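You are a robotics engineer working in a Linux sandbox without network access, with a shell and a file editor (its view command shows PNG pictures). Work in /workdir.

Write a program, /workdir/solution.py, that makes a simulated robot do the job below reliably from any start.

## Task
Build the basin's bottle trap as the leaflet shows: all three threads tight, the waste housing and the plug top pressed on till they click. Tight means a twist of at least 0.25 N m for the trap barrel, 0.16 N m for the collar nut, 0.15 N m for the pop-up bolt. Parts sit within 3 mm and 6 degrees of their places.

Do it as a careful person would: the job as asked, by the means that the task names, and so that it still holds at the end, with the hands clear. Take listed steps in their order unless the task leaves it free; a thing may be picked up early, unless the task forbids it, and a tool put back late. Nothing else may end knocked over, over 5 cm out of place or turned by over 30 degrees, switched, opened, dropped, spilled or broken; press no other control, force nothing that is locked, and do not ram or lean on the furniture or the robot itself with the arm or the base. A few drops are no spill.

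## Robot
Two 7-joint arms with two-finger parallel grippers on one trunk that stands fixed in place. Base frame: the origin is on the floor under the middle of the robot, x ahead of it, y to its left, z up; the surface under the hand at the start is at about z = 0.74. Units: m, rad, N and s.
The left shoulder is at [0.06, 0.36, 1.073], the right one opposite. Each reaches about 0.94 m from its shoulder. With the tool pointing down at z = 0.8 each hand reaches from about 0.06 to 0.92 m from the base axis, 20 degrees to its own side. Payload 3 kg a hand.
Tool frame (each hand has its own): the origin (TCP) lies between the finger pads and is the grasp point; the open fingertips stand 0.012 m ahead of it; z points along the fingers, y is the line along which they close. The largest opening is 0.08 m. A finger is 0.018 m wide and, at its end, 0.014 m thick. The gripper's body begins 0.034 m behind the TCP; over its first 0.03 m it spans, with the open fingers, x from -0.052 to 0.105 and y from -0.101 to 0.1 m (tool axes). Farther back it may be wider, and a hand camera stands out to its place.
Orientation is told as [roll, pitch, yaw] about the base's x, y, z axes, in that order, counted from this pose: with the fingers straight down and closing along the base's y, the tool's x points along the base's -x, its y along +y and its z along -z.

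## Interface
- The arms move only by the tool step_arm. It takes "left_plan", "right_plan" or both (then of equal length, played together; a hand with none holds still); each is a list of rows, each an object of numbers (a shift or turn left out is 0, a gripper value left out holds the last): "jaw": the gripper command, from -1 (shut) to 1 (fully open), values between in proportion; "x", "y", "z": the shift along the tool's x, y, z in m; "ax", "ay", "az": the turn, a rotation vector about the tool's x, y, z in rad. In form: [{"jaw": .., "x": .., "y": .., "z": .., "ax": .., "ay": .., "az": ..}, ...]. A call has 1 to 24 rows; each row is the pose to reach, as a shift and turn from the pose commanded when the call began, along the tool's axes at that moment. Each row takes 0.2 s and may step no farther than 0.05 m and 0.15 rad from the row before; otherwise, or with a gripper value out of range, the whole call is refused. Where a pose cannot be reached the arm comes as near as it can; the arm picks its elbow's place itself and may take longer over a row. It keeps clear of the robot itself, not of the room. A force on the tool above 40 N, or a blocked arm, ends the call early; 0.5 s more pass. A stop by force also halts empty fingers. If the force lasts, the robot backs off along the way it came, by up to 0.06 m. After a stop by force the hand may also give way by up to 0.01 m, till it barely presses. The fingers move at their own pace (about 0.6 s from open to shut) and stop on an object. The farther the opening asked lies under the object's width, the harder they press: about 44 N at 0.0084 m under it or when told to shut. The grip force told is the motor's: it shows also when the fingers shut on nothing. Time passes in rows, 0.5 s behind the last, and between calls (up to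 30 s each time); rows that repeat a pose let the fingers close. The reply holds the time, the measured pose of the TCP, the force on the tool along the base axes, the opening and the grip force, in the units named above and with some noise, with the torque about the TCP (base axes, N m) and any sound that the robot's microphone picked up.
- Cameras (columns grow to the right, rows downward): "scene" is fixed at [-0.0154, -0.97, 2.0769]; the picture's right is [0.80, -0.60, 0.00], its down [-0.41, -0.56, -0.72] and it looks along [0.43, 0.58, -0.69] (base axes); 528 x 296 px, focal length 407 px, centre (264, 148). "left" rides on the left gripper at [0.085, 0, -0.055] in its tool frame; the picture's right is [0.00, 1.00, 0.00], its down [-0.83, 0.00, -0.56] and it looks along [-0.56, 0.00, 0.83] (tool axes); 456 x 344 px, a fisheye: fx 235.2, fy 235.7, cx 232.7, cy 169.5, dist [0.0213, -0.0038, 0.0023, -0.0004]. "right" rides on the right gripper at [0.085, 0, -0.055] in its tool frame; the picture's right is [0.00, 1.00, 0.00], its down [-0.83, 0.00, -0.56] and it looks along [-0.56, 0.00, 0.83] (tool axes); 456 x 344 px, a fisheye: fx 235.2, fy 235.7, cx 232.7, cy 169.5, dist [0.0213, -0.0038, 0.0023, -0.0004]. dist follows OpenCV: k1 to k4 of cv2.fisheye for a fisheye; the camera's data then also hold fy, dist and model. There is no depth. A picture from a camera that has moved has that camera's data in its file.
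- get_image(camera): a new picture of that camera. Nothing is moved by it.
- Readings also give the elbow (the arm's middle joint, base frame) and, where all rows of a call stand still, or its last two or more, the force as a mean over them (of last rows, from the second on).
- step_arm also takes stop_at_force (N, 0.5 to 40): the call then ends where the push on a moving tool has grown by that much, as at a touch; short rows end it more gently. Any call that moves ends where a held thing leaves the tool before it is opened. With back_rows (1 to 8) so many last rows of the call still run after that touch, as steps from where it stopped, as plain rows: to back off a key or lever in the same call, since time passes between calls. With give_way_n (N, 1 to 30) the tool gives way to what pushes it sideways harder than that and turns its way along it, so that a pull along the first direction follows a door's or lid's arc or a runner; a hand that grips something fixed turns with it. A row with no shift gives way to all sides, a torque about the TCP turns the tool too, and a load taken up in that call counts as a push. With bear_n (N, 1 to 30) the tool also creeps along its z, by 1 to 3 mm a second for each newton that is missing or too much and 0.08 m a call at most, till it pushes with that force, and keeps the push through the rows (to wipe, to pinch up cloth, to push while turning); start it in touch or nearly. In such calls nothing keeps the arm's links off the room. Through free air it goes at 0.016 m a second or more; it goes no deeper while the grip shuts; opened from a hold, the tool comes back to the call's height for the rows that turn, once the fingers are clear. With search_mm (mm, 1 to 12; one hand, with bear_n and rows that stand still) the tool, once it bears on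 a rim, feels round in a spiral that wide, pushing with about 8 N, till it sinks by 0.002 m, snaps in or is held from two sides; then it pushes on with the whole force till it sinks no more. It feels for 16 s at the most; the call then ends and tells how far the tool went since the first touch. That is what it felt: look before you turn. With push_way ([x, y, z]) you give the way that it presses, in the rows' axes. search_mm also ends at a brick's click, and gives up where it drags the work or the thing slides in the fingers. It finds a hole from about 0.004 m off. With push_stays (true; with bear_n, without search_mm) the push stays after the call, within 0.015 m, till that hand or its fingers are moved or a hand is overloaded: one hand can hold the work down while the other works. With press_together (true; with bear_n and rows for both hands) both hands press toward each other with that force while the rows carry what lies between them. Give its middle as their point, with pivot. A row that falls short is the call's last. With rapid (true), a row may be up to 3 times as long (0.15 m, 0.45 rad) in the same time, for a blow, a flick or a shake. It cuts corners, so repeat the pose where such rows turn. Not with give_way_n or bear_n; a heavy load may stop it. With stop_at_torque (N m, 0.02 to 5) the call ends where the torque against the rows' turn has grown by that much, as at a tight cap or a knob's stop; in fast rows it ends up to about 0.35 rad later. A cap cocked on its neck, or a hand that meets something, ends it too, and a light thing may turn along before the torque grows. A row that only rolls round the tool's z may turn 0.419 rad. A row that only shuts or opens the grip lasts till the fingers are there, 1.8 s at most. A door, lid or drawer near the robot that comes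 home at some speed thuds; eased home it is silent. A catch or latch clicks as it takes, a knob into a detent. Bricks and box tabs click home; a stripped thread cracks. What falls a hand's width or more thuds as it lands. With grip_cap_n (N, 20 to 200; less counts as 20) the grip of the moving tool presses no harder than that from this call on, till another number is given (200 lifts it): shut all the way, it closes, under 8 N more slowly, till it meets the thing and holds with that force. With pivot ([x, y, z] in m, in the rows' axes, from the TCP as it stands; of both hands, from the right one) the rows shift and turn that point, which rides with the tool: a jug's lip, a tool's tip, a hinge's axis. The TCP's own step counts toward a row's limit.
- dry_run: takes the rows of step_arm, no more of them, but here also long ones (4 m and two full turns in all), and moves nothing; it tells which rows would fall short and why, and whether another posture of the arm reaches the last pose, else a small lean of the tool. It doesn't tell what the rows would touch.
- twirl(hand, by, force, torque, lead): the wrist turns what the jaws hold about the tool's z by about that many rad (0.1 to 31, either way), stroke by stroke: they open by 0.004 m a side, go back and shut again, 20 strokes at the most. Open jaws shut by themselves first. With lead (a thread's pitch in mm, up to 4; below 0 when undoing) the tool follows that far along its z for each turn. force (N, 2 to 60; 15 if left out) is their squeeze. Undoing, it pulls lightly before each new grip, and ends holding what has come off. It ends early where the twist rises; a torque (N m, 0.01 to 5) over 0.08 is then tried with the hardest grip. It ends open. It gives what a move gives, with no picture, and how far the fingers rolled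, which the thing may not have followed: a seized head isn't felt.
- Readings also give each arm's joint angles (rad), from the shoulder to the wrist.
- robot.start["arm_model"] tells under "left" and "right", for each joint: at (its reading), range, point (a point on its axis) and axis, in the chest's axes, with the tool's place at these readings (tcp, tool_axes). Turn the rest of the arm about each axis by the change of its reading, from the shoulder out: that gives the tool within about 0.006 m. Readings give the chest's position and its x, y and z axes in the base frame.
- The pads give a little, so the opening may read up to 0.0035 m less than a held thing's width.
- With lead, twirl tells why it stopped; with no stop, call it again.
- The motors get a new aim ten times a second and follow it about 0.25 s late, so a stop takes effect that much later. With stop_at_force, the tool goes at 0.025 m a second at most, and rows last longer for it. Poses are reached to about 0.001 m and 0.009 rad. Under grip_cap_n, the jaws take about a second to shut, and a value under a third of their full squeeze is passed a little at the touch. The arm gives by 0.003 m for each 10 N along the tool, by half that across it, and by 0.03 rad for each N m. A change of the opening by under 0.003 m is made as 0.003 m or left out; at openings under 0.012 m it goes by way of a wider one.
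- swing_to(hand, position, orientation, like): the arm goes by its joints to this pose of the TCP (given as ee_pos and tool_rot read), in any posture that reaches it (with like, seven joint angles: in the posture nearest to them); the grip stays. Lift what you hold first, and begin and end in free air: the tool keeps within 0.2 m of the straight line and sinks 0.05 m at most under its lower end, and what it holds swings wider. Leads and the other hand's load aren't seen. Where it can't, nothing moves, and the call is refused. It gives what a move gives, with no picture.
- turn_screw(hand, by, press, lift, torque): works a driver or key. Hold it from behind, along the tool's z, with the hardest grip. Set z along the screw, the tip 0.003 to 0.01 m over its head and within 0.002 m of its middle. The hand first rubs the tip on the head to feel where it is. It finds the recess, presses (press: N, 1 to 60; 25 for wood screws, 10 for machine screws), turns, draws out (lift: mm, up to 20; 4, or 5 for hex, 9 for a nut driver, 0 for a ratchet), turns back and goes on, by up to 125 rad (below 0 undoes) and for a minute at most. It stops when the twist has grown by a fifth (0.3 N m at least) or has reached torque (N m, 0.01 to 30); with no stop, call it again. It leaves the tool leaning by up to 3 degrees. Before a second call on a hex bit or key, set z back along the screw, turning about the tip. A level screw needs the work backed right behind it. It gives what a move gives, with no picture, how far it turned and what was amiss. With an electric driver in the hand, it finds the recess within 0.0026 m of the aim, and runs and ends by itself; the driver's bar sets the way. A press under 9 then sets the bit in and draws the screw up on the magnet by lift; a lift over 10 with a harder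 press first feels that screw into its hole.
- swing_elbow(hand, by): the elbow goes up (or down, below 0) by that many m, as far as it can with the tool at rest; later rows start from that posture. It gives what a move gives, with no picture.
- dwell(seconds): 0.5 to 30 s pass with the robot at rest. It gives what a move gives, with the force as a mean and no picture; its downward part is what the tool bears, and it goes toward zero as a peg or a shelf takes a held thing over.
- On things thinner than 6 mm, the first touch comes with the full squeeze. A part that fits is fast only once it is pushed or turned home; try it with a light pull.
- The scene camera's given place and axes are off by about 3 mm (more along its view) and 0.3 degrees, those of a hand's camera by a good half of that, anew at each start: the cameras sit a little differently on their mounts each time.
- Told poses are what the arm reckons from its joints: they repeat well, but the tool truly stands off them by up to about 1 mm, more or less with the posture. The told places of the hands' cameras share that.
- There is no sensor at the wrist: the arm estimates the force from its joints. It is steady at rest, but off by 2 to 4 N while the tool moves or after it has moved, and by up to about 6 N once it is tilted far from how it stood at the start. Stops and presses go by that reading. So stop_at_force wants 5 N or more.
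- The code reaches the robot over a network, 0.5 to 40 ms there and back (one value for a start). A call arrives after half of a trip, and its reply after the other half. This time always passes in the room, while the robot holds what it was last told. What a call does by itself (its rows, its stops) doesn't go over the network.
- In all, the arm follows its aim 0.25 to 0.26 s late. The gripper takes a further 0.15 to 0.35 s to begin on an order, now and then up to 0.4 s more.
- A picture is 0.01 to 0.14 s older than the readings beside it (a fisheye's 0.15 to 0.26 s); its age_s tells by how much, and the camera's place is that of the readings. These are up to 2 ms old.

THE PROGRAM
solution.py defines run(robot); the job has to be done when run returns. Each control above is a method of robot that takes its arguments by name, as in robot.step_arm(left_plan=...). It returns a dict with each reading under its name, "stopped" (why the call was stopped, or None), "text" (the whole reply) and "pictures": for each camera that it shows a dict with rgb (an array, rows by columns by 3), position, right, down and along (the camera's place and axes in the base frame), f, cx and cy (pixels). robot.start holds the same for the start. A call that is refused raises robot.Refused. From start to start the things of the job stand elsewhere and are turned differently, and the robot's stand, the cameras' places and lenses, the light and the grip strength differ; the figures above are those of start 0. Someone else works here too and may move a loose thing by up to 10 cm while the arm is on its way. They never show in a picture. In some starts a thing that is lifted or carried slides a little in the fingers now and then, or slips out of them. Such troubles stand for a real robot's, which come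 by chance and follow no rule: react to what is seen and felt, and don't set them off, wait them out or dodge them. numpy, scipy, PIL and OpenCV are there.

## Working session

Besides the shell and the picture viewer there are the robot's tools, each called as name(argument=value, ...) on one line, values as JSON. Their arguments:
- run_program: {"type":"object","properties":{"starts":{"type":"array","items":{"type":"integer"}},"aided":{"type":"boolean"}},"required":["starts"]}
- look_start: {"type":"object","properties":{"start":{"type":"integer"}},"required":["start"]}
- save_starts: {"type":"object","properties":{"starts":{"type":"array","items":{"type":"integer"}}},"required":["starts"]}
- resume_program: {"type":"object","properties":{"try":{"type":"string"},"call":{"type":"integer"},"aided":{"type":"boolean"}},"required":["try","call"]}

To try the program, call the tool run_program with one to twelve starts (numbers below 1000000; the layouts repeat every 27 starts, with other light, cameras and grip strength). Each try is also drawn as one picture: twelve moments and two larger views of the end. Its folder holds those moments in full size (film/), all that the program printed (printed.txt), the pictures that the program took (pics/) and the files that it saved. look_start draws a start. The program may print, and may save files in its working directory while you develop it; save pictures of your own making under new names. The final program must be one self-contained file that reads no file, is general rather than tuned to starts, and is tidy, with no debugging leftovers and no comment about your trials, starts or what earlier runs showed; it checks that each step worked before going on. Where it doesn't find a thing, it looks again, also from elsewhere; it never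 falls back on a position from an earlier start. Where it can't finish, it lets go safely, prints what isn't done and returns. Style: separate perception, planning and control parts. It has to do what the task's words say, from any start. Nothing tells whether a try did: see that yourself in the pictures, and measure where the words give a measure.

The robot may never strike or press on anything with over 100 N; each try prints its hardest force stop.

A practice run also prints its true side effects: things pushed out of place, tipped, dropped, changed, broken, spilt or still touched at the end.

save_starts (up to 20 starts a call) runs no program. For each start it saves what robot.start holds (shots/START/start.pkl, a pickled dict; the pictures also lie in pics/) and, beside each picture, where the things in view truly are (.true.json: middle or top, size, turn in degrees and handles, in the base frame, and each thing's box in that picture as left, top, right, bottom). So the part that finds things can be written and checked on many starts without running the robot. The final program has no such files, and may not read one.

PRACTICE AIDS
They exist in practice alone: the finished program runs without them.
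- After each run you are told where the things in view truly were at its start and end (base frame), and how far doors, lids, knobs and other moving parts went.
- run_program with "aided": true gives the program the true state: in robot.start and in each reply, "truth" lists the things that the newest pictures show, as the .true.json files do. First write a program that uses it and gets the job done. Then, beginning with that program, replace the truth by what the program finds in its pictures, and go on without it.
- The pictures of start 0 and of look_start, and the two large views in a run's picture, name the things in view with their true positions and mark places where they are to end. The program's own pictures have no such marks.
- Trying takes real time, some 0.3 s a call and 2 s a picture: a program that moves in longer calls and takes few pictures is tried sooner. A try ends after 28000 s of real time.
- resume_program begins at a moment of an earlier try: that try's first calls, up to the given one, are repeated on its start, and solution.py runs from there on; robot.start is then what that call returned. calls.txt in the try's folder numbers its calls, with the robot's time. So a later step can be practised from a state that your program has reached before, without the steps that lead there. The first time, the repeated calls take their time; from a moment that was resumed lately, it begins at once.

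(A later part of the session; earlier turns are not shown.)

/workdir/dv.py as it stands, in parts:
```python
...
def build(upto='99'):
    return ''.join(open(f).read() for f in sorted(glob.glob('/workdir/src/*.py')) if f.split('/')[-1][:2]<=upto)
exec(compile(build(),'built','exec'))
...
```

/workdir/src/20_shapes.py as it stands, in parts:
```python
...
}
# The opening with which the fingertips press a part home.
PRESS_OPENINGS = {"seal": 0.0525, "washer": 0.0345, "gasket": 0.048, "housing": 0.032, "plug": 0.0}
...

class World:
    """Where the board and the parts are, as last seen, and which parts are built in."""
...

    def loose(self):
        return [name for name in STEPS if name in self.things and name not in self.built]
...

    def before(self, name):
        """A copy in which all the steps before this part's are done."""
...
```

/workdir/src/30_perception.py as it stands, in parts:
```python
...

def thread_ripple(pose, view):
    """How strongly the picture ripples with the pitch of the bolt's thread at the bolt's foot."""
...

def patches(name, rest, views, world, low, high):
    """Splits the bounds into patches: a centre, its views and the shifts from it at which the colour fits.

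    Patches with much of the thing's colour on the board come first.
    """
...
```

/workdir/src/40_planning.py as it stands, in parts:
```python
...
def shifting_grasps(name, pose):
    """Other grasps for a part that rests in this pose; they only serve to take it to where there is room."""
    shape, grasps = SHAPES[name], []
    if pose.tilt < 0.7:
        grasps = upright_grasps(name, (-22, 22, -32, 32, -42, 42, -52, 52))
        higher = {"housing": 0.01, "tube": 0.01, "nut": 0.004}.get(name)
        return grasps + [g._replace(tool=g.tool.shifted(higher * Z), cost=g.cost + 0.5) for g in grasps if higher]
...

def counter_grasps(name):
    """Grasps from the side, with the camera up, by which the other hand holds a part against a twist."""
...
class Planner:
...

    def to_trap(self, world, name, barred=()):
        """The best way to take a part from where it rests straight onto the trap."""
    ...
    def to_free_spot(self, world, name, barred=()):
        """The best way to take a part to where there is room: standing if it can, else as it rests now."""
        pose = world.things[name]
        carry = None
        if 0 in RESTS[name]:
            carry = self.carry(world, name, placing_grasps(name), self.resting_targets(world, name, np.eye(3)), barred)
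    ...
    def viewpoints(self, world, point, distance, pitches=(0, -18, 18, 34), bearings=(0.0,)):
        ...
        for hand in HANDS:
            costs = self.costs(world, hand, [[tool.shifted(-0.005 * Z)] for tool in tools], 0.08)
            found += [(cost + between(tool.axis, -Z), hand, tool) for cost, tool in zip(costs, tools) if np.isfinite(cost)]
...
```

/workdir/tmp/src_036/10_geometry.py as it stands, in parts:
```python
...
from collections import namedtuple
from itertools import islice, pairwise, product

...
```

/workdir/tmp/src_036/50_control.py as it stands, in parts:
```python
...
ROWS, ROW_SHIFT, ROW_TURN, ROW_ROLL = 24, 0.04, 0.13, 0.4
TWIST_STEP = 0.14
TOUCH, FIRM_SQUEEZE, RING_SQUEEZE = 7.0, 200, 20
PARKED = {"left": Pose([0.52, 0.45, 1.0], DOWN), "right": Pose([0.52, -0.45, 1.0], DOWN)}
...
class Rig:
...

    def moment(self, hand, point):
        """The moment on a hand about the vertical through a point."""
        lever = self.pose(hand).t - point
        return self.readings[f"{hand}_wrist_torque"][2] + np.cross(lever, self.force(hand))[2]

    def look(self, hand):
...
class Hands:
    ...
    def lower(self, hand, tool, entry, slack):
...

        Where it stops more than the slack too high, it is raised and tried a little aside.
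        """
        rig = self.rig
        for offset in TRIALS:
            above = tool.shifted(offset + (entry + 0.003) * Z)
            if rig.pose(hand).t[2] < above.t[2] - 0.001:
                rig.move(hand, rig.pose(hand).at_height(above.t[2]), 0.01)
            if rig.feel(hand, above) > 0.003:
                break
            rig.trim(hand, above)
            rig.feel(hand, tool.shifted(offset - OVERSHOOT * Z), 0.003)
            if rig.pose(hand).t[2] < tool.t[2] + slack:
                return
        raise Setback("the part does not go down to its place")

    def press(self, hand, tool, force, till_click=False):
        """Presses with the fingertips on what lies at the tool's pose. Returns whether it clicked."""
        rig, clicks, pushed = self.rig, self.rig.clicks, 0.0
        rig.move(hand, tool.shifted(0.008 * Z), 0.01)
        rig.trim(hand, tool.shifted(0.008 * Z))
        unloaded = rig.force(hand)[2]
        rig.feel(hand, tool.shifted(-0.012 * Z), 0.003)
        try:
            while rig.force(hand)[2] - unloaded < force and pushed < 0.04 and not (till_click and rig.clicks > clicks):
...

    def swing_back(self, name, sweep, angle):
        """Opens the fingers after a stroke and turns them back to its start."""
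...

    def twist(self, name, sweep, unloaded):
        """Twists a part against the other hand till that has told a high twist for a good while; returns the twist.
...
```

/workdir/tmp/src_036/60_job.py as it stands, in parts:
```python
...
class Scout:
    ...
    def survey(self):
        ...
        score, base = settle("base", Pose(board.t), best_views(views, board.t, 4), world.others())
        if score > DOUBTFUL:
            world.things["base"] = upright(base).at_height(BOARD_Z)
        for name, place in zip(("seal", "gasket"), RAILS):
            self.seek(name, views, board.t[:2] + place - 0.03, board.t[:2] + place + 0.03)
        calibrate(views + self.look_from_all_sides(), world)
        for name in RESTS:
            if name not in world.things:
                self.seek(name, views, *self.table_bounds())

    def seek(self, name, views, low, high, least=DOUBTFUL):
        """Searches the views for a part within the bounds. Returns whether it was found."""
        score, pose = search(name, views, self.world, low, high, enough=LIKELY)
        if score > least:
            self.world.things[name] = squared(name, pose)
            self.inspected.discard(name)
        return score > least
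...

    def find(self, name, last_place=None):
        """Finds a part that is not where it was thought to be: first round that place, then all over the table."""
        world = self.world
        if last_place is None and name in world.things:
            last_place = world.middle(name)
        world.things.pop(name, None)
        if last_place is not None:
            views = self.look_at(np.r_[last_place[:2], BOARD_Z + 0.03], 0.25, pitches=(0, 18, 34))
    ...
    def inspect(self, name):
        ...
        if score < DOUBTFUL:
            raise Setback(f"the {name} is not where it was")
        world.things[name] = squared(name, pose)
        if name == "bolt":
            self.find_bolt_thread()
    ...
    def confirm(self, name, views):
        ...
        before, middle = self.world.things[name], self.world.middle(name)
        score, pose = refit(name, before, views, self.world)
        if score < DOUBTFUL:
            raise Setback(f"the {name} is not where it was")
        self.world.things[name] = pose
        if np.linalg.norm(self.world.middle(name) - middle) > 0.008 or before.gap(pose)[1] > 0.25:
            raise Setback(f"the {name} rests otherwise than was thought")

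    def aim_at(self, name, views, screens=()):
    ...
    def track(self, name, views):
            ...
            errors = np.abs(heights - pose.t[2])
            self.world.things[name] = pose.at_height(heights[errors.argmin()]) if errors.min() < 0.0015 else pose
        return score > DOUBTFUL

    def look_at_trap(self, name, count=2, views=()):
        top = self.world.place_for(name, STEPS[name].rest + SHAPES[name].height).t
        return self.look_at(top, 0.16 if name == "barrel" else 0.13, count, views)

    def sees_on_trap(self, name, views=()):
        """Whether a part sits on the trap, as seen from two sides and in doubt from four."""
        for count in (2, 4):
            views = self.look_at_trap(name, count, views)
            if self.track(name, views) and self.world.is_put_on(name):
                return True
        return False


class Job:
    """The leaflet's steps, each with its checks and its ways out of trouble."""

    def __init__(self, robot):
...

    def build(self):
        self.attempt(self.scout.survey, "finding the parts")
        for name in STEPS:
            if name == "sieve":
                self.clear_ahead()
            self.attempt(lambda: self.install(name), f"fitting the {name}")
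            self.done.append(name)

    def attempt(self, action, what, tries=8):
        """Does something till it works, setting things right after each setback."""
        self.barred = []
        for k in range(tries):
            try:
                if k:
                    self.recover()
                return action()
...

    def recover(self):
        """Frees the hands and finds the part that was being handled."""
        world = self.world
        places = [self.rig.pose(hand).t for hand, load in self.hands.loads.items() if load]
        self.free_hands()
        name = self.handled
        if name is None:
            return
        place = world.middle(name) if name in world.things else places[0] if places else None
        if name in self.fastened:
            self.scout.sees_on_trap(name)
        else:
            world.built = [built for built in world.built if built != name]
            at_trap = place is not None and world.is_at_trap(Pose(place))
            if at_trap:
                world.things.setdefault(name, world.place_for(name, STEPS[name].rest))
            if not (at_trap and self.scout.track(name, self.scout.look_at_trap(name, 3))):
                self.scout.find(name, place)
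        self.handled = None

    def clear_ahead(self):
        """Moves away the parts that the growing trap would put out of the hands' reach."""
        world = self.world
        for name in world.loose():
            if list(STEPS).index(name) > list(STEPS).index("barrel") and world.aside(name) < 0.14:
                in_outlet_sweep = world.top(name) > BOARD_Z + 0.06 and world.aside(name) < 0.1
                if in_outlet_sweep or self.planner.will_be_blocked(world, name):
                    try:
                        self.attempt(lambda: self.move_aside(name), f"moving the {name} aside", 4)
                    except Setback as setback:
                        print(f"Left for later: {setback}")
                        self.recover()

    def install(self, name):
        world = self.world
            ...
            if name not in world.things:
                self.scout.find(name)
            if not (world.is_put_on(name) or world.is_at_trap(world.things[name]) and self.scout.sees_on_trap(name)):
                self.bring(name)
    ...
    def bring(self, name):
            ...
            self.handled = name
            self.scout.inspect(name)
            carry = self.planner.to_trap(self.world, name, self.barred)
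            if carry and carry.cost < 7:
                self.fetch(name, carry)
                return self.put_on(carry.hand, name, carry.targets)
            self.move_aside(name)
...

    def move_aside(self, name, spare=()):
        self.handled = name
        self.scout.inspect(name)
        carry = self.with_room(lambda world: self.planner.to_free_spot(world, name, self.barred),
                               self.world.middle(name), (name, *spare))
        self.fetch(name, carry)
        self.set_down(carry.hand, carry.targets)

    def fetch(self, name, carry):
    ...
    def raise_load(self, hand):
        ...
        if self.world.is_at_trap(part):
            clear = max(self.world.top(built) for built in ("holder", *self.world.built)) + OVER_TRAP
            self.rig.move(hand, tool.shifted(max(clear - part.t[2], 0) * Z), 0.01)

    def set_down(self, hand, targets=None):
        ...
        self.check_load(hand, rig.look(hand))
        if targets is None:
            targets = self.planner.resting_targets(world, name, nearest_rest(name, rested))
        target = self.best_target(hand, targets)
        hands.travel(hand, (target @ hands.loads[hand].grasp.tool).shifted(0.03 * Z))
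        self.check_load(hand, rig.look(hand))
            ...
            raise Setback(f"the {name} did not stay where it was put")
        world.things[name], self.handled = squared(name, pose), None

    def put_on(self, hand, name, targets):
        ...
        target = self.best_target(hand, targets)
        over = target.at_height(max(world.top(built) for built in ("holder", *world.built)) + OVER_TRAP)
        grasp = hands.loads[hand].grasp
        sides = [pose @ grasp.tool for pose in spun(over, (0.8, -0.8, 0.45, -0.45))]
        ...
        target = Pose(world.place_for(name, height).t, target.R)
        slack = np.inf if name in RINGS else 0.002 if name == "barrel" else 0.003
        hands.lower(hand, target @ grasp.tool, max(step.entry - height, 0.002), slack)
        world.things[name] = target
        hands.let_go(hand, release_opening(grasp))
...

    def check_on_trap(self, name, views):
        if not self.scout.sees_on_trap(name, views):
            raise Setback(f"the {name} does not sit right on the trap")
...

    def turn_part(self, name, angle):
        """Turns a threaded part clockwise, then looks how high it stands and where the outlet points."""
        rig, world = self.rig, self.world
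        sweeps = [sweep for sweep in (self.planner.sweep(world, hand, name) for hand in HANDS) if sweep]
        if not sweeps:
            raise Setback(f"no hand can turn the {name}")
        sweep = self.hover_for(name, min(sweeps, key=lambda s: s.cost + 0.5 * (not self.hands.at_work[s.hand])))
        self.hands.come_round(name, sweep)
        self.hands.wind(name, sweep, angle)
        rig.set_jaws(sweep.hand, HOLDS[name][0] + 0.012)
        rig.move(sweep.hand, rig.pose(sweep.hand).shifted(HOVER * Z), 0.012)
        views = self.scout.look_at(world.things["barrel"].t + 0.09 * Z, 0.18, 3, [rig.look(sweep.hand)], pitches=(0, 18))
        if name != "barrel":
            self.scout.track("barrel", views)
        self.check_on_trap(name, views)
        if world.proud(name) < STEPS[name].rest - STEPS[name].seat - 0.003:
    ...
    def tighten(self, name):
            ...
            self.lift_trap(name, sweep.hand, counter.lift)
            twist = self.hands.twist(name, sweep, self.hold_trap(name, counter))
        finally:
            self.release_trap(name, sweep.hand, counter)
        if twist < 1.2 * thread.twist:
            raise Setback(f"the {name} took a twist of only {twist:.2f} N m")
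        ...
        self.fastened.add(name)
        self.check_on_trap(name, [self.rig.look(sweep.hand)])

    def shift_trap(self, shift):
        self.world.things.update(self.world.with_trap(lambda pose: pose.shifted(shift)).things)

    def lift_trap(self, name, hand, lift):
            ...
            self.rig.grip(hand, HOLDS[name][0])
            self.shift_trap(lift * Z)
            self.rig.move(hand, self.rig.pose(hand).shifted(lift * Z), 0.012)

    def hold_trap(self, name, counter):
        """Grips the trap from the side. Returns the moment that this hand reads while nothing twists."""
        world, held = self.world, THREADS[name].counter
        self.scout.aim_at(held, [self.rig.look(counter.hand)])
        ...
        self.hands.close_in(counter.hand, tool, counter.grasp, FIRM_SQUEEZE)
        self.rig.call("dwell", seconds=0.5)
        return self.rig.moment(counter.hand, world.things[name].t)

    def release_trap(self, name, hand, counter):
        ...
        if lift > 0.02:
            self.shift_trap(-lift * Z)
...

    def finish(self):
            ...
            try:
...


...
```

```bash
cd /workdir; cat ed.py; cat > tmp/e.py <<'EOF'
import sys; sys.path.insert(0,'/workdir')
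from ed import sub
# ---------------- perception
sub('30','''def thread_ripple(pose, view):''','''def fit_lean(views, world):
    """The turn about its foot by which the trap, believed to stand upright, leans in the holder."""
    leans = lattice([0.015 * X, 0.015 * Y], (10, 10))
    scores = [sum(edge_score(name, world.things[name].turned(lean, world.board.t), views)[0, 0]
                  for name in world.built if name in ("barrel", "nut", "housing")) for lean in leans]
    return leans[np.argmax(scores)]


def thread_ripple(pose, view):''')
# ---------------- shapes
sub('20','''# The opening with which the fingertips press''','''HOLDS_UPSIDE_DOWN = {
    "washer": (0.0048, 0.001), "nut": (0.050, 0.004), "housing": (0.056, 0.005), "flange": (0.038, 0.005),
    "plug": (0.024, 0.0105),
}
# The opening with which the fingertips press''')
sub('20','''    def before(self, name):''','''    def change_trap(self, change):
        self.things.update(self.with_trap(change).things)

    def before(self, name):''')
sub('20','''    def loose(self):''','''    def trap_top(self):
        return max(self.top(name) for name in ("holder", *self.built))

    def loose(self):''')
# ---------------- planning
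sub('40','''def counter_grasps(name):''','''def inverted_grasps(name):
    """Grasps from above for a part that rests upside down."""
    width, lowest = HOLDS_UPSIDE_DOWN[name]
    offsets = np.array([-1, 1]) * (SHAPES[name].radius - width / 2) if name in RINGS else [0.0]
    grasps = []
    for spin, pitch, offset in product(SPINS, np.radians([0, -10, 10, -22, 22]), offsets):
        height = lowest + PAD_HALF * (np.cos(pitch) + abs(np.sin(pitch)))
        grasp = grasp_at(height * Z + offset * pointing(spin)[:, 1], spin, pitch, width, 0.0052, cost=5 * abs(pitch))
        grasps.append(grasp._replace(tool=end_for_end(name, Pose()) @ grasp.tool))
    return grasps


def crosswise_grasps(name, given):
    """The grasps that take a part by its top while the other hand holds it by its foot, as given."""
    spins = azimuth(given.tool.R[:, 1]) + np.array([0, np.pi])
    if name in RINGS:
        return [grasp_at((PAD_HALF + 0.001) * Z, spin, 0.0, 2 * SHAPES[name].radius, 0.006) for spin in spins]
    return [top_grasp(name, spin, 0.0) for spin in spins]


def counter_grasps(name):''')
sub('40','''        pose = world.things[name]
        carry = None
''','''        pose = world.things[name]
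        carry = None
''')
sub('40','''    shape, grasps = SHAPES[name], []
    if pose.tilt < 0.7:''','''    shape, grasps = SHAPES[name], []
    if is_upside_down(name, pose):
        return inverted_grasps(name)
    if pose.tilt < 0.7:''')
sub('20','''class World:''','''def is_upside_down(name, pose):
    return name in HOLDS_UPSIDE_DOWN and pose.tilt > 2.4


class World:''')
sub('40','''    def to_trap(self, world, name, barred=()):''','''    def spots_for(self, world, hand, name, grasp, rested):
        """Targets for putting a held part down: as it rested if the hand can, else as it hangs, or a little higher."""
        attitudes = nearest_rest(name, rested), DOWN @ grasp.tool.R.T
        for lift, R in product((0.0, 0.004, 0.01, 0.02), attitudes):
            targets = [target.shifted(lift * Z) for target in self.resting_targets(world, name, R)]
            if targets and np.isfinite(self.put_costs(world, hand, name, grasp, targets, 0.003).min()):
                return targets
        return []

    def handover(self, world, giver, name, given):
        """Where a part is held out, its top toward the other hand, and that hand's grasp; None if there is no way."""
        toward, best = unit(self.arms[other(giver)].shoulder - self.arms[giver].shoulder), (np.inf, None)
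        for x, z, spin in product((0.46, 0.54), (1.0, 1.08), SPINS):
            part = Pose([x, 0, z], axes_from(toward, Z) @ turn(spin * Z))
            if min((part @ given.tool).R[2, 0], 0) > -0.8:
                giving = self.costs(world, giver, [[part @ given.tool]], given.opening)[0]
                for grasp in crosswise_grasps(name, given) if giving < best[0] else ():
                    way = [part @ grasp.tool, (part @ grasp.tool).backed(SIDE_HOVER)]
                    cost = giving + self.costs(world, other(giver), [way], grasp.opening)[0]
                    best = min(best, (cost, (part, grasp)), key=lambda choice: choice[0])
        return best[1]

    def to_trap(self, world, name, barred=()):''')
sub('40','''            if min((part @ given.tool).R[2, 0], 0) > -0.8:
                giving = self.costs(world, giver, [[part @ given.tool]], given.opening)[0]
                for grasp in crosswise_grasps(name, given) if giving < best[0] else ():
                    way = [part @ grasp.tool, (part @ grasp.tool).backed(SIDE_HOVER)]
                    cost = giving + self.costs(world, other(giver), [way], grasp.opening)[0]
                    best = min(best, (cost, (part, grasp)), key=lambda choice: choice[0])
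''','''            giving = self.costs(world, giver, [[part @ given.tool]], given.opening)[0]
            for grasp in crosswise_grasps(name, given) if giving < best[0] else ():
                way = [part @ grasp.tool, (part @ grasp.tool).backed(SIDE_HOVER)]
                cost = giving + self.costs(world, other(giver), [way], grasp.opening)[0]
                best = min(best, (cost, (part, grasp)), key=lambda choice: choice[0])
''')
sub('40','''[[tool.shifted(-0.005 * Z)] for tool in tools], 0.08)''','''[[tool] for tool in tools], 0.08, slack=-0.005)''')
# ---------------- control
sub('50','''    def moment(self, hand, point):
        """The moment on a hand about the vertical through a point."""
        lever = self.pose(hand).t - point
        return self.readings[f"{hand}_wrist_torque"][2] + np.cross(lever, self.force(hand))[2]
''','''    def strains(self, hand, axis):
        """Three measures of the twist with which a hand turns a thing clockwise against the other hand.

        They are the torque on the one, the moment on the other about the thing's axis, and how far that one gives.
        """
        side = other(hand)
        torques = {each: self.readings[f"{each}_wrist_torque"][2] for each in HANDS}
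        moment = torques[side] + np.cross(self.pose(side).t - axis, self.force(side))[2]
        return np.array([torques[hand], -moment, -azimuth(self.pose(side).axis) / GIVE])
''')
sub('50','''TWIST_STEP = 0.14
''','''TWIST_STEP, TWIST_MARGIN, GIVE = 0.14, 1.3, 0.03
''')
sub('50','''        Where it stops more than the slack too high, it is raised and tried a little aside.
        """
        rig = self.rig
        for offset in TRIALS:
            above = tool.shifted(offset + (entry + 0.003) * Z)
            if rig.pose(hand).t[2] < above.t[2] - 0.001:
                rig.move(hand, rig.pose(hand).at_height(above.t[2]), 0.01)
            if rig.feel(hand, above) > 0.003:
                break
            rig.trim(hand, above)
            rig.feel(hand, tool.shifted(offset - OVERSHOOT * Z), 0.003)
            if rig.pose(hand).t[2] < tool.t[2] + slack:
                return
        raise Setback("the part does not go down to its place")
''','''        Where it stops more than the slack too high, it is raised and tried a little aside.
        If it comes nearly down at best, it is left there for the cameras to judge.
        """
        stops = []
        for offset in TRIALS:
            stops.append(self.sink(hand, tool.shifted(offset), entry + 0.003, OVERSHOOT))
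            if stops[-1] < slack:
                return
        if min(stops) > 0.008:
            raise Setback("the part does not go down to its place")
        self.sink(hand, tool.shifted(TRIALS[np.argmin(stops)]), entry + 0.003, OVERSHOOT)

    def sink(self, hand, tool, above, below):
        """Feels down from above a pose to below it. Returns how far over the pose the hand is stopped."""
        rig, start = self.rig, tool.shifted(above * Z)
        if rig.pose(hand).t[2] < start.t[2] - 0.001:
            rig.move(hand, rig.pose(hand).at_height(start.t[2]), 0.01)
        if rig.feel(hand, start) > 0.003:
            raise Setback("something is in the part's way")
        rig.trim(hand, start)
        rig.feel(hand, tool.shifted(-below * Z), 0.003)
        return rig.pose(hand).t[2] - tool.t[2]
''')
s=open('/workdir/src/50_control.py').read()
s=s[:s.index('    def twist(self')]+'''    def twist(self, name, sweep):
        """Twists a part against the other hand till the twist has thrice been high. Returns how high it was.

        The squeeze is so light that the fingers slip before the thread is overloaded; it grows if they slip too soon.
        """
        rig, hand, thread, axis = self.rig, sweep.hand, THREADS[name], self.world.things[name].t
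        steps, squeeze = max(int(min(sweep.angle, 1.8) / TWIST_STEP), 1), thread.squeeze
        rig.call("dwell", seconds=0.5)
        unloaded, twists, level = rig.strains(hand, axis), [0.0, 0.0], 0.0
        for stroke in range(int(12 / (steps * TWIST_STEP)) + 1):
            if stroke:
                self.swing_back(name, sweep, steps * TWIST_STEP)
            rig.grip(hand, HOLDS[name][0], squeeze)
            for _ in range(steps):
                rig.swivel(hand, TWIST_STEP)
                twists.append(np.median(rig.strains(hand, axis) - unloaded))
                level = sorted(twists[-8:])[-3]
                if level > TWIST_MARGIN * thread.twist:
                    return level
            if level > 0.7 * thread.twist:
                squeeze = min(1.25 * squeeze, FIRM_SQUEEZE)
        return level
'''
open('/workdir/src/50_control.py','w').write(s)
sub('50','''    def sink(self''','''    def sink(self''')
sub('50','''    def press(self, hand, tool, force''','''    def pass_over(self, giver, part, grasp):
        """Holds a load out in this pose, takes it with the other hand and draws the first one back."""
        rig, taker, (name, given, _) = self.rig, other(giver), self.loads[giver]
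        self.travel(giver, part @ given.tool)
        rig.trim(giver, part @ given.tool)
        tool = part @ grasp.tool
        self.travel(taker, tool.backed(SIDE_HOVER), grasp.opening, alone=False)
        self.close_in(taker, tool, grasp, RING_SQUEEZE if name in RINGS else FIRM_SQUEEZE)
        self.loads[taker] = Load(name, grasp, Pose())
        self.let_go(giver, release_opening(given), SIDE_HOVER)

    def press(self, hand, tool, force''')
# ---------------- job
sub('60','''        calibrate(views + self.look_from_all_sides(), world)
''','''        calibrate(views + self.look_from_all_sides(), world)
        for name in set(RINGS) & set(world.things):
            world.lay(name, world.things[name])
''')
sub('60','''low, high, enough=LIKELY)
        if score > least:
            self.world.things[name] = squared(name, pose)
''','''low, high)
        if score > least:
            self.world.lay(name, pose)
''')
sub('60','''            raise Setback(f"the {name} is not where it was")
        world.things[name] = squared(name, pose)
''','''            raise Setback(f"the {name} is not where it was")
        world.lay(name, pose)
''')
sub('60','''        score, pose = refit(name, before, views, self.world)
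        if score < DOUBTFUL:
''','''        score, pose = refit(name, before, views, self.world)
        if name in HOLDS_UPSIDE_DOWN and abs(pose.axis[2]) > 0.9:
            flipped = refit(name, end_for_end(name, pose), views, self.world)
            if flipped[0] > 1.15 * score:
                score, pose = flipped
        if score < DOUBTFUL:
''')
sub('60','''        if score > DOUBTFUL:
            heights = BOARD_Z''','''        seen = score > SEEN_ON_TRAP.get(name, DOUBTFUL)
        if seen:
            heights = BOARD_Z''')
sub('60','''if errors.min() < 0.0015 else pose
        return score > DOUBTFUL
''','''if errors.min() < 0.0015 else pose
        return seen

    def track_outlet(self, views):
        """Takes over where the barrel's outlet points."""
        score, pose = fit_on_trap("barrel", views, self.world)
        if score > DOUBTFUL:
            self.world.things["barrel"] = Pose(self.world.things["barrel"].t, upright(pose).R)

    def relocate(self, name, place):
        """Finds a part that was last at this place; if that is at the trap or not known, it may sit there."""
        world = self.world
        if place is None or world.is_at_trap(Pose(place)):
            world.things[name] = world.place_for(name, STEPS[name].rest)
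            if self.track(name, self.look_at_trap(name, 3)):
                return
        world.things.pop(name, None)
        self.find(name, place)
''')
sub('60','''    def find(self, name, last_place=None):
        """Finds a part that is not where it was thought to be: first round that place, then all over the table."""
        world = self.world
        if last_place is None and name in world.things:
            last_place = world.middle(name)
        world.things.pop(name, None)
        if last_place is not None:''','''    def find(self, name, last_place):
        """Finds a part that is not where it was thought to be: first round that place, then all over the table."""
        if last_place is not None:''')
s=open('/workdir/src/60_job.py').read()
a=s.index('    def build(self):'); b=s.index('    def attempt(self')
s=s[:a]+'''    def build(self):
        self.attempt(self.scout.survey, "finding the parts")
        for name in STEPS:
            if name == "sieve":
                self.clear_ahead()
            self.attempt(partial(self.build_up_to, name), f"fitting the {name}")

    def build_up_to(self, last):
        """Does the steps up to this part's that are not done, or that have come undone."""
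        while last not in self.done:
            name = list(STEPS)[len(self.done)]
            self.install(name)
            self.done.append(name)

'''+s[b:]
a=s.index('    def recover(self):'); b=s.index('    def clear_ahead(self')
s=s[:a]+'''    def recover(self):
        """Frees the hands and finds the part that was being handled; after trouble at the trap, checks the trap."""
        world, name = self.world, self.handled
        places = [self.rig.pose(hand).t for hand, load in self.hands.loads.items() if load]
        place = world.middle(name) if name in world.things else places[0] if places else None
        self.free_hands()
        if name in self.fastened:
            self.check_fastened(name)
        elif name:
            world.built = list(self.done)
            if self.handled:
                self.scout.relocate(name, place)
            if place is not None and world.is_at_trap(Pose(place)) and not world.is_at_trap(world.things[name]):
                self.check_last_step()
        self.handled = None

    def check_last_step(self):
        """Takes the last step back if its part no longer sits right."""
        name = self.done[-1] if self.done else None
        if name in self.fastened:
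            self.check_fastened(name)
        elif name and not self.scout.sees_on_trap(name):
            self.world.built.remove(self.done.pop())
            self.handled = name
            self.scout.relocate(name, self.world.board.t)

    def check_fastened(self, name, views=()):
        """Checks a part that is fast on the trap; if it stands off its place, the whole trap may lean."""
        if not self.scout.sees_on_trap(name, views):
            self.straighten()
            self.check_on_trap(name)
        self.handled = None

'''+s[b:]
open('/workdir/src/60_job.py','w').write(s)
sub('10','from itertools import','from functools import partial\nfrom itertools import')
sub('60','self.attempt(lambda: self.move_aside(name), f','self.attempt(partial(self.move_aside, name), f')
sub('60','''                self.scout.find(name)
            if not''','''                self.scout.relocate(name, None)
            for stray in world.loose():
                if stray != name and world.is_at_trap(world.things[stray]):
                    self.move_aside(stray)
            if not''')
sub('60','''            self.scout.inspect(name)
            carry = self.planner.to_trap(self.world, name, self.barred)
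''','''            self.scout.inspect(name)
            if is_upside_down(name, self.world.things[name]):
                self.turn_over(name)
            carry = self.planner.to_trap(self.world, name, self.barred)
''')
sub('60','''    def move_aside(self, name, spare=()):
        self.handled = name
        self.scout.inspect(name)
        carry = self.with_room(lambda world: self.planner.to_free_spot(world, name, self.barred),
                               self.world.middle(name), (name, *spare))
        self.fetch(name, carry)
        self.set_down(carry.hand, carry.targets)
''','''    def pick_up(self, name, spare=()):
        """Takes a part with a grasp that serves to put it on a free spot. Returns the plan for that."""
        self.handled = name
        self.scout.inspect(name)
        carry = self.with_room(lambda world: self.planner.to_free_spot(world, name, self.barred),
                               self.world.middle(name), (name, *spare))
        self.fetch(name, carry)
        return carry

    def move_aside(self, name, spare=()):
        carry = self.pick_up(name, spare)
        self.set_down(carry.hand, carry.targets)

    def turn_over(self, name):
        """Passes a part that rests upside down from hand to hand and puts it down upright."""
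        giver = self.pick_up(name).hand
        self.check_load(giver, self.rig.look(giver))
        handover = self.planner.handover(self.world, giver, name, self.hands.loads[giver].grasp)
        if handover is None:
            raise Setback(f"the hands cannot pass the {name} between them")
        self.hands.pass_over(giver, *handover)
        self.set_down(other(giver))
        self.handled = name
''')
sub('60','''            clear = max(self.world.top(built) for built in ("holder", *self.world.built)) + OVER_TRAP
            self.rig.move(hand, tool.shifted(max(clear - part.t[2], 0) * Z), 0.01)
''','''            self.rig.move(hand, tool.shifted(max(self.world.trap_top() + OVER_TRAP - part.t[2], 0) * Z), 0.01)
''')
sub('60','''        if targets is None:
            targets = self.planner.resting_targets(world, name, nearest_rest(name, rested))
        target = self.best_target(hand, targets)
''','''        targets = targets or self.planner.spots_for(world, hand, name, hands.loads[hand].grasp, rested)
        target = self.best_target(hand, targets)
''')
sub('60','''        world.things[name], self.handled = squared(name, pose), None
''','''        world.lay(name, pose)
        self.handled = None
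''')
sub('60','''        over = target.at_height(max(world.top(built) for built in ("holder", *world.built)) + OVER_TRAP)
''','''        over = target.at_height(world.trap_top() + OVER_TRAP)
''')
sub('60','''        slack = np.inf if name in RINGS else 0.002 if name == "barrel" else 0.003
        hands.lower(hand, target @ grasp.tool, max(step.entry - height, 0.002), slack)
''','''        longer = self.gauge_bolt(hand, target) if name == "bolt" else 0.0
        hands.lower(hand, (target @ grasp.tool).shifted(longer * Z), max(step.entry - height, 0.002), step.slack)
''')
sub('60','''    def check_on_trap(self, name, views):
''','''    def gauge_bolt(self, hand, target):
        """Sets the held bolt's tip on the flange's rim. Returns how much lower than was thought it hangs."""
        rig, grasp = self.rig, self.hands.loads[hand].grasp
        over, rim = rig.pose(hand), BOARD_Z + STEPS["flange"].seat + SHAPES["flange"].height
        tool = target.at_height(rim) @ grasp.tool
        longer = self.hands.sink(hand, tool.shifted(0.0225 * tool.R[:, 1] * (1, 1, 0)), 0.008, 0.007)
        rig.move(hand, rig.pose(hand).at_height(over.t[2]), 0.01)
        rig.move(hand, tool.at_height(over.t[2]), 0.01)
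        return longer if abs(longer) < 0.006 else 0.0

    def check_on_trap(self, name, views=()):
''')
sub('60','''    def turn_part(self, name, angle):
        """Turns a threaded part clockwise, then looks how high it stands and where the outlet points."""
        rig, world = self.rig, self.world
        sweeps = [sweep for sweep in (self.planner.sweep(world, hand, name) for hand in HANDS) if sweep]
        if not sweeps:
            raise Setback(f"no hand can turn the {name}")
        sweep = self.hover_for(name, min(sweeps, key=lambda s: s.cost + 0.5 * (not self.hands.at_work[s.hand])))
        self.hands.come_round(name, sweep)
        self.hands.wind(name, sweep, angle)
        rig.set_jaws(sweep.hand, HOLDS[name][0] + 0.012)
        rig.move(sweep.hand, rig.pose(sweep.hand).shifted(HOVER * Z), 0.012)
''','''    def reach_round(self, name):
        """Brings the hand that suits best down round a part on the trap. Returns its sweep."""
        sweeps = [sweep for sweep in (self.planner.sweep(self.world, hand, name) for hand in HANDS) if sweep]
        if not sweeps:
            raise Setback(f"no hand can turn the {name}")
        sweep = self.hover_for(name, min(sweeps, key=lambda s: s.cost + 0.5 * (not self.hands.at_work[s.hand])))
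        self.hands.come_round(name, sweep)
        return sweep

    def turn_part(self, name, angle):
        """Turns a threaded part clockwise, then looks how high it stands and where the outlet points."""
        rig, world, sweep = self.rig, self.world, self.reach_round(name)
        self.hands.wind(name, sweep, angle)
        self.hands.rise_from(name, sweep.hand)
''')
sub('60','''            self.scout.track("barrel", views)
''','''            self.scout.track_outlet(views)
''')
sub('50','''    def swing_back(self''','''    def rise_from(self, name, hand):
        """Opens the fingers round a part on the trap and lifts them off."""
        self.rig.set_jaws(hand, HOLDS[name][0] + 0.012)
        self.rig.move(hand, self.rig.pose(hand).shifted(HOVER * Z), 0.012)

    def swing_back(self''')
sub('60','''            twist = self.hands.twist(name, sweep, self.hold_trap(name, counter))
''','''            self.hold_trap(name, counter)
            twist = self.hands.twist(name, sweep)
''')
sub('60','if twist < 1.2 * thread.twist:','if twist < TWIST_MARGIN * thread.twist:')
sub('60','''        self.check_on_trap(name, [self.rig.look(sweep.hand)])

    def shift_trap(self, shift):
        self.world.things.update(self.world.with_trap(lambda pose: pose.shifted(shift)).things)
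''','''        self.check_fastened(name, [self.rig.look(sweep.hand)])

    def straighten(self):
        """Sets the trap upright if it has stuck leaning in the holder."""
        rig, world, foot = self.rig, self.world, self.world.board.t
        name = next(name for name in ("housing", "nut", "barrel") if name in self.fastened)
        world.change_trap(lambda pose: upright(pose).shifted((foot - pose.t) * (1, 1, 0)))
        lean = fit_lean(self.scout.look_at_trap(name, 3), world)
        if np.linalg.norm(lean) < 0.03:
            return
        standing = dict(world.things)
        world.change_trap(lambda pose: pose.turned(lean, foot))
        try:
            hand = self.reach_round(name).hand
            rig.grip(hand, HOLDS[name][0])
            rig.feel(hand, rig.pose(hand).shifted(standing[name].t - world.things[name].t), 0.003, 2 * TOUCH)
            rig.push(hand, 0.006)
            rig.push(hand, -0.006)
            self.hands.rise_from(name, hand)
        finally:
            world.things.update(standing)
''')
sub('60','''            self.shift_trap(lift * Z)
''','''            self.world.change_trap(lambda pose: pose.shifted(lift * Z))
''')
sub('60','''            self.shift_trap(-lift * Z)
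''','''            world.change_trap(lambda pose: pose.shifted(-lift * Z))
''')
sub('60','''        """Grips the trap from the side. Returns the moment that this hand reads while nothing twists."""
''','''        """Grips the trap from the side."""
''')
sub('60','''        self.rig.call("dwell", seconds=0.5)
        return self.rig.moment(counter.hand, world.things[name].t)
''','')
sub('60','''STEPS["base"].entry, 0.005)
        rig.set_jaws(hand, HOLDS[name][0] + 0.012)
        rig.move(hand, rig.pose(hand).shifted(HOVER * Z), 0.012)
''','''STEPS["base"].entry, STEPS["base"].slack)
        hands.rise_from(name, hand)
''')
s=open('/workdir/src/60_job.py').read()
s=s[:s.index('    def finish(self):')]+'''    def finish(self):
        """Frees the hands, takes them off the board and tells what is left undone."""
        for _ in range(3):
            try:
                self.free_hands()
                for hand in sorted(HANDS, key=lambda hand: -self.rig.pose(hand).t[2]):
                    self.hands.park(hand)
                break
            except Setback as setback:
                print(f"While clearing the hands: {setback}")
        left = [name for name in STEPS if name not in self.done]
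        print(f"Not done: {', '.join(left)}" if left else "The trap is built")


def run(robot):
    job = Job(robot)
    try:
        job.build()
    except Setback as setback:
        print(f"Stopping: {setback}")
    finally:
        job.finish()
'''
open('/workdir/src/60_job.py','w').write(s)
EOF
python tmp/e.py && python -c "exec(open('/workdir/dv.py').read()); print('ok')"
```

```text
import sys
def sub(f,a,b,n=1):
    import glob
    p=glob.glob(f'/workdir/src/{f}*.py')[0] if not f.endswith('.py') else '/workdir/'+f
    s=open(p).read()
    assert s.count(a)>=1,(f,a[:60],'missing')
    assert n==0 or s.count(a)==n,(f,a[:60],s.count(a))
    open(p,'w').write(s.replace(a,b))
ok
```

```bash
cd /workdir; cat > tmp/e.py <<'EOF'
import sys; sys.path.insert(0,'/workdir')
from ed import sub
sub('60','''            world.built = list(self.done)
''','''            world.built = [built for built in world.built if built != name]
''')
sub('60','''            self.straighten()
''','''            self.straighten(name)
''')
sub('60','''    def straighten(self):
        """Sets the trap upright if it has stuck leaning in the holder."""''','''    def straighten(self, name):
        """Sets the trap upright by its topmost part if it has stuck leaning in the holder."""''')
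sub('60','''        name = next(name for name in ("housing", "nut", "barrel") if name in self.fastened)
''','')
sub('60','''                for hand in sorted(HANDS, key=lambda hand: -self.rig.pose(hand).t[2]):
                    self.hands.park(hand)
''','''                self.hands.park_both()
''')
sub('50','''    def _leave(self''','''    def park_both(self):
        """Takes both hands off the board; one may have to wait for the other."""
        for hand in [hand for hand in HANDS if not self._leave(hand)]:
            self.park(hand)

    def _leave(self''')
sub('50','''        if alone and self.at_work[other(hand)] and not self._leave(other(hand)):
            self.park(hand)
            self.park(other(hand))
''','''        if alone and self.at_work[other(hand)] and not self._leave(other(hand)):
            self.park_both()
''')
sub('60','''    except Setback as setback:
        print(f"Stopping: {setback}")
    finally:
        job.finish()
''','''    except Exception as trouble:
        print(f"Stopping: {trouble}")
    job.finish()
''')
sub('60','key=lambda hand: -rig.pose(hand).axis[2]):','key=lambda hand: (hands.loads[hand] is not None, -rig.pose(hand).axis[2])):')
sub('60','''        if name in HOLDS_UPSIDE_DOWN and abs(pose.axis[2]) > 0.9:
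            flipped = refit(name, end_for_end(name, pose), views, self.world)
            if flipped[0] > 1.15 * score:
                score, pose = flipped
''','')
sub('60','''                self.seek(name, views, *self.table_bounds())

''','''                self.seek(name, views, *self.table_bounds())
        self.inspected = set(filter(world.stands_plainly, world.loose()))

''')
sub('20','''    def trap_top(self):''','''    def stands_plainly(self, name):
        """Whether a part stands upright and well within the board."""
        pose = self.things[name]
        return pose.tilt < 0.1 and (BOARD_HALF - np.abs(self.board.local(pose.t)[:2])).min() > 0.01

    def trap_top(self):''')
sub('60','''        """Looks closely at a part that does not plainly stand on the board."""
        world, pose = self.world, self.world.things[name]
        margin = (BOARD_HALF - np.abs(world.board.local(pose.t)[:2])).min()
        if name in self.inspected or (pose.tilt < 0.1 and margin > 0.01):
            return
        middle = world.middle(name)
        views = self.look_at(middle, 0.16)
''','''        """Looks closely at a part that does not plainly stand on the board, or that was lost."""
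        world, pose, middle = self.world, self.world.things[name], self.world.middle(name)
        if name in self.inspected:
            return
        views = self.look_at(middle, 0.12 if name in RINGS else 0.16)
''')
sub('60','''            raise Setback(f"the {name} is not where it was")
        world.lay(name, pose)
''','''            raise Setback(f"the {name} is not where it was")
        if name in HOLDS_UPSIDE_DOWN:
            flipped = refit(name, end_for_end(name, pose), views, world)
            pose = flipped[1] if flipped[0] > score else pose
        world.lay(name, pose)
''')
EOF
python tmp/e.py; grep -l "t180 y" runs/03*/log.txt | head; grep -h "washer.*TRUTH.*t1[67][0-9] \|washer.*TRUTH.*t180 " runs/036*/log.txt | head -5 | cut -c1-200; grep -l "washer.*TRUTH.*t1[678][0-9] " runs/03*/log.txt
```

```text
runs/036_start10/log.txt
 887   1254  fit_on_trap washer (v72 v73 v74) . -> (0.349 <741.0 -30.8 866.3 t0.1 x0>) mid[0.741, -0.0308, 0.8697] TRUTH [0.808, 0.021, 0.751] t180 y-171.0 
 893   1260   search washer (v75 v76) . [0.5935, -0.1609] [0.8535, 0.0991] -> (0.6651 <810.0 19.3 744.1 t1.9 x0>) mid[0.8099, 0.0194, 0.7475] TRUTH [0.808, 0.021, 0.751] t180 y-171.0 
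 899   1270   search washer (v77 v78) . [0.6799, -0.1106] [0.9399, 0.1494] -> (0.721 <808.4 20.8 748.1 t0.1 x0>) mid[0.8084, 0.0208, 0.7515] TRUTH [0.808, 0.021, 0.751] t180 y-171.0 
 903   1278 refit washer <808.4 20.8 748.1 t0.1 x0> (v79) . -> (0.636 <808.2 20.1 747.7 t0.0 x0>) mid[0.8082, 0.0201, 0.7511] TRUTH [0.808, 0.021, 0.751] t180 y-171.0 
 906   1280 refit washer <808.2 20.1 747.7 t0.0 x0> (v79 v80) . -> (0.6142 <808.3 19.9 747.8 t0.0 x0>) mid[0.8083, 0.0199, 0.7511] TRUTH [0.808, 0.021, 0.751] t180 y-171.0 
runs/036_start10/log.txt
```

```bash
cd /workdir; cat > tmp/flip.py <<'EOF'
exec(open('/workdir/dv.py').read())
import re,sys
for f in sorted(glob.glob('/workdir/runs/036_*/log.txt')):
    run=f.split('/')[-2]; V=None
    for l in open(f):
        m=re.search(r'(refit|search) (washer|nut|housing|flange|plug) .*?\((v\d+ v\d+)\).*TRUTH.* t(\d+) ',l)
        if m and (m[2]=='washer' or run in('036_start4','036_start6')):
            V=V or load2(run); vs=[V[int(k[1:])] for k in m[3].split()]; w=wld(vs[-1]); n=m[2]
            t=vs[-1].raw.get(n); 
            g=Pose(np.array(t['centre'])-SHAPES[n].middle)
            a=refit(n,g,vs,w); b=refit(n,end_for_end(n,a[1]),vs,w)
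            print(run,m[3],n,'true',m[4],f'up {a[0]:.2f} t{np.degrees(a[1].tilt):.0f} down {b[0]:.2f} t{np.degrees(b[1].tilt):.0f}  d',np.round([np.linalg.norm(v.camera.t-g.t) for v in vs],2),flush=True)
EOF
python tmp/flip.py
```

```text
036_start0 v70 v71 washer true 0 up 0.77 t0 down 0.75 t180  d [0.19 0.15]
036_start10 v66 v67 washer true 0 up 0.66 t0 down 0.64 t180  d [0.16 0.16]
036_start10 v68 v69 washer true 0 up 0.69 t0 down 0.67 t180  d [0.19 0.15]
036_start10 v75 v76 washer true 180 up 0.69 t0 down 0.69 t180  d [0.33 0.27]
036_start10 v77 v78 washer true 180 up 0.72 t0 down 0.70 t180  d [0.27 0.28]
036_start10 v79 v80 washer true 180 up 0.62 t0 down 0.70 t180  d [0.19 0.15]
036_start15 v73 v74 washer true 0 up 0.70 t0 down 0.78 t180  d [0.17 0.17]
036_start15 v75 v76 washer true 0 up 0.70 t0 down 0.77 t180  d [0.19 0.15]
036_start2 v14 v15 washer true 0 up 0.68 t0 down 0.58 t180  d [0.16 0.16]
036_start2 v16 v17 washer true 0 up 0.72 t0 down 0.70 t180  d [0.19 0.15]
036_start2 v18 v19 washer true 0 up 0.65 t0 down 0.65 t180  d [0.28 0.28]
036_start2 v20 v21 washer true 0 up 0.69 t0 down 0.58 t180  d [0.16 0.16]
036_start2 v22 v23 washer true 0 up 0.63 t0 down 0.67 t180  d [0.19 0.15]
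036_start2 v78 v79 washer true 0 up 0.77 t0 down 0.71 t180  d [0.19 0.15]
036_start2 v94 v95 washer true 21 up 0.60 t18 down 0.62 t153  d [0.19 0.15]
036_start4 v73 v74 washer true 0 up 0.71 t2 down 0.68 t176  d [0.16 0.16]
036_start4 v75 v76 washer true 0 up 0.73 t0 down 0.66 t180  d [0.2  0.15]
036_start4 v85 v86 nut true 0 up 0.82 t0 down 0.39 t165  d [0.2  0.15]
036_start4 v100 v101 housing true 0 up 0.63 t0 down 0.41 t168  d [0.2  0.16]
036_start4 v117 v118 flange true 0 up 0.46 t0 down 0.28 t175  d [0.21 0.17]
036_start4 v119 v120 flange true 0 up 0.74 t0 down 0.35 t180  d [0.29 0.3 ]
036_start4 v121 v122 flange true 0 up 0.78 t0 down 0.43 t171  d [0.19 0.15]
036_start4 v124 v125 flange true 0 up 0.70 t0 down 0.46 t180  d [0.28 0.28]
036_start4 v126 v127 flange true 0 up 0.77 t0 down 0.41 t172  d [0.19 0.15]
036_start4 v134 v135 flange true 0 up 0.79 t0 down 0.41 t171  d [0.19 0.15]
036_start4 v142 v143 flange true 0 up 0.82 t0 down 0.42 t171  d [0.19 0.15]
036_start4 v150 v151 flange true 0 up 0.76 t0 down 0.41 t171  d [0.19 0.15]
036_start4 v158 v159 flange true 0 up 0.79 t0 down 0.43 t171  d [0.19 0.15]
036_start4 v166 v167 flange true 0 up 0.79 t0 down 0.41 t171  d [0.19 0.15]
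036_start4 v200 v201 plug true 0 up 0.74 t0 down 0.48 t172  d [0.19 0.15]
036_start5 v55 v56 washer true 0 up 0.71 t0 down 0.71 t180  d [0.28 0.27]
036_start5 v57 v58 washer true 0 up 0.76 t0 down 0.67 t180  d [0.19 0.15]
036_start5 v59 v60 washer true 0 up 0.74 t0 down 0.72 t180  d [0.27 0.26]
036_start5 v61 v62 washer true 0 up 0.77 t0 down 0.71 t180  d [0.19 0.15]
036_start6 v54 v55 washer true 0 up 0.62 t0 down 0.67 t180  d [0.16 0.16]
036_start6 v56 v57 washer true 0 up 0.70 t0 down 0.73 t180  d [0.19 0.15]
036_start6 v63 v64 nut true 0 up 0.81 t0 down 0.39 t165  d [0.2  0.15]
036_start6 v82 v83 housing true 0 up 0.60 t0 down 0.35 t170  d [0.18 0.18]
036_start6 v84 v85 housing true 0 up 0.68 t0 down 0.44 t169  d [0.2  0.16]
036_start6 v101 v102 flange true 0 up 0.73 t0 down 0.41 t171  d [0.19 0.15]
036_start6 v159 v160 plug true 0 up 0.64 t0 down 0.56 t177  d [0.41 0.41]
036_start6 v167 v168 plug true 0 up 0.63 t0 down 0.39 t180  d [0.17 0.17]
036_start6 v169 v170 plug true 0 up 0.61 t0 down 0.40 t180  d [0.19 0.15]
036_start8 v67 v68 washer true 21 up 0.49 t0 down 0.63 t167  d [0.16 0.16]
036_start8 v69 v70 washer true 21 up 0.77 t23 down 0.77 t158  d [0.19 0.15]
036_start8 v80 v81 washer true 0 up 0.80 t0 down 0.75 t180  d [0.19 0.15]
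```

```bash
cd /workdir; cat > tmp/t.py <<'EOF'
exec(open('/workdir/dv.py').read())
ims=[]
for run,ks in (('036_start10',(79,80,68,69)),('036_start15',(75,76)),('036_start6',(56,57))):
    V=load2(run)
    for k in ks:
        v=V[k]; c=np.array(v.raw['washer']['centre']); ims.append(draw(v,{},4,(c,42),label=f"{run[4:]} v{k} t{v.raw['washer']['tilt']}"))
sheet(ims,4)
EOF
python tmp/t.py
```

```text
(no output)
```

View /workdir/tmp/a.png

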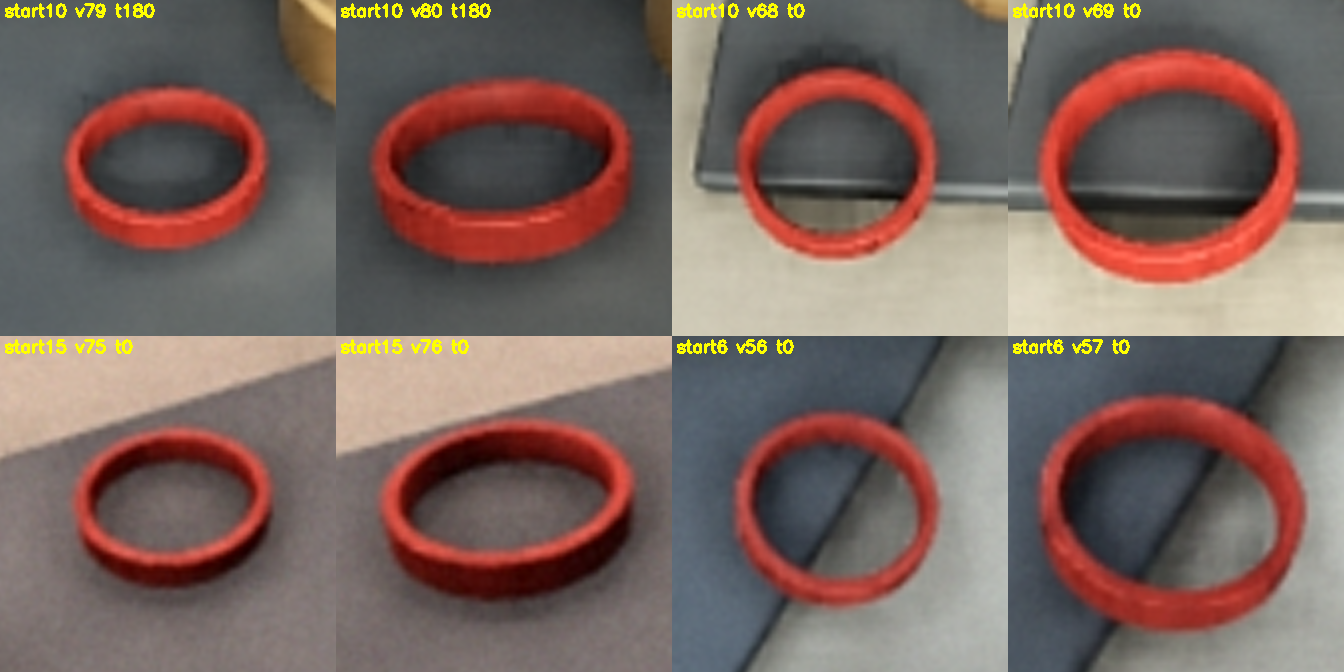

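```bash
cd /workdir; cat > tmp/t.py <<'EOF'
exec(open('/workdir/dv.py').read())
ims=[]
for run in ('036_start10','036_start15','036_start6','036_start0'):
    V=load2(run); got=0
    for v in V:
        if 'washer' in v.raw and 'nut' not in v.built:
            c=np.array(v.raw['washer']['centre']); d=np.linalg.norm(v.camera.t-c)
            if d<0.115 and got<(4 if run.endswith('10') else 2) and (run!='036_start10' or v.k>78):
                got+=1; ims.append(draw(v,{},3,(c,60),label=f"{run[4:]} v{v.k} t{v.raw['washer']['tilt']} {d:.3f}"))
sheet(ims[:8],4)
EOF
python tmp/t.py; ls start0/pics; ls *.png tmp/*.png | head -30
```

```text
000_left.json
000_left.png
000_right.json
000_right.png
000_scene.json
000_scene.png
tmp/a.png
tmp/b.png
tmp/c.pngls: cannot access '*.png': No such file or directory
```

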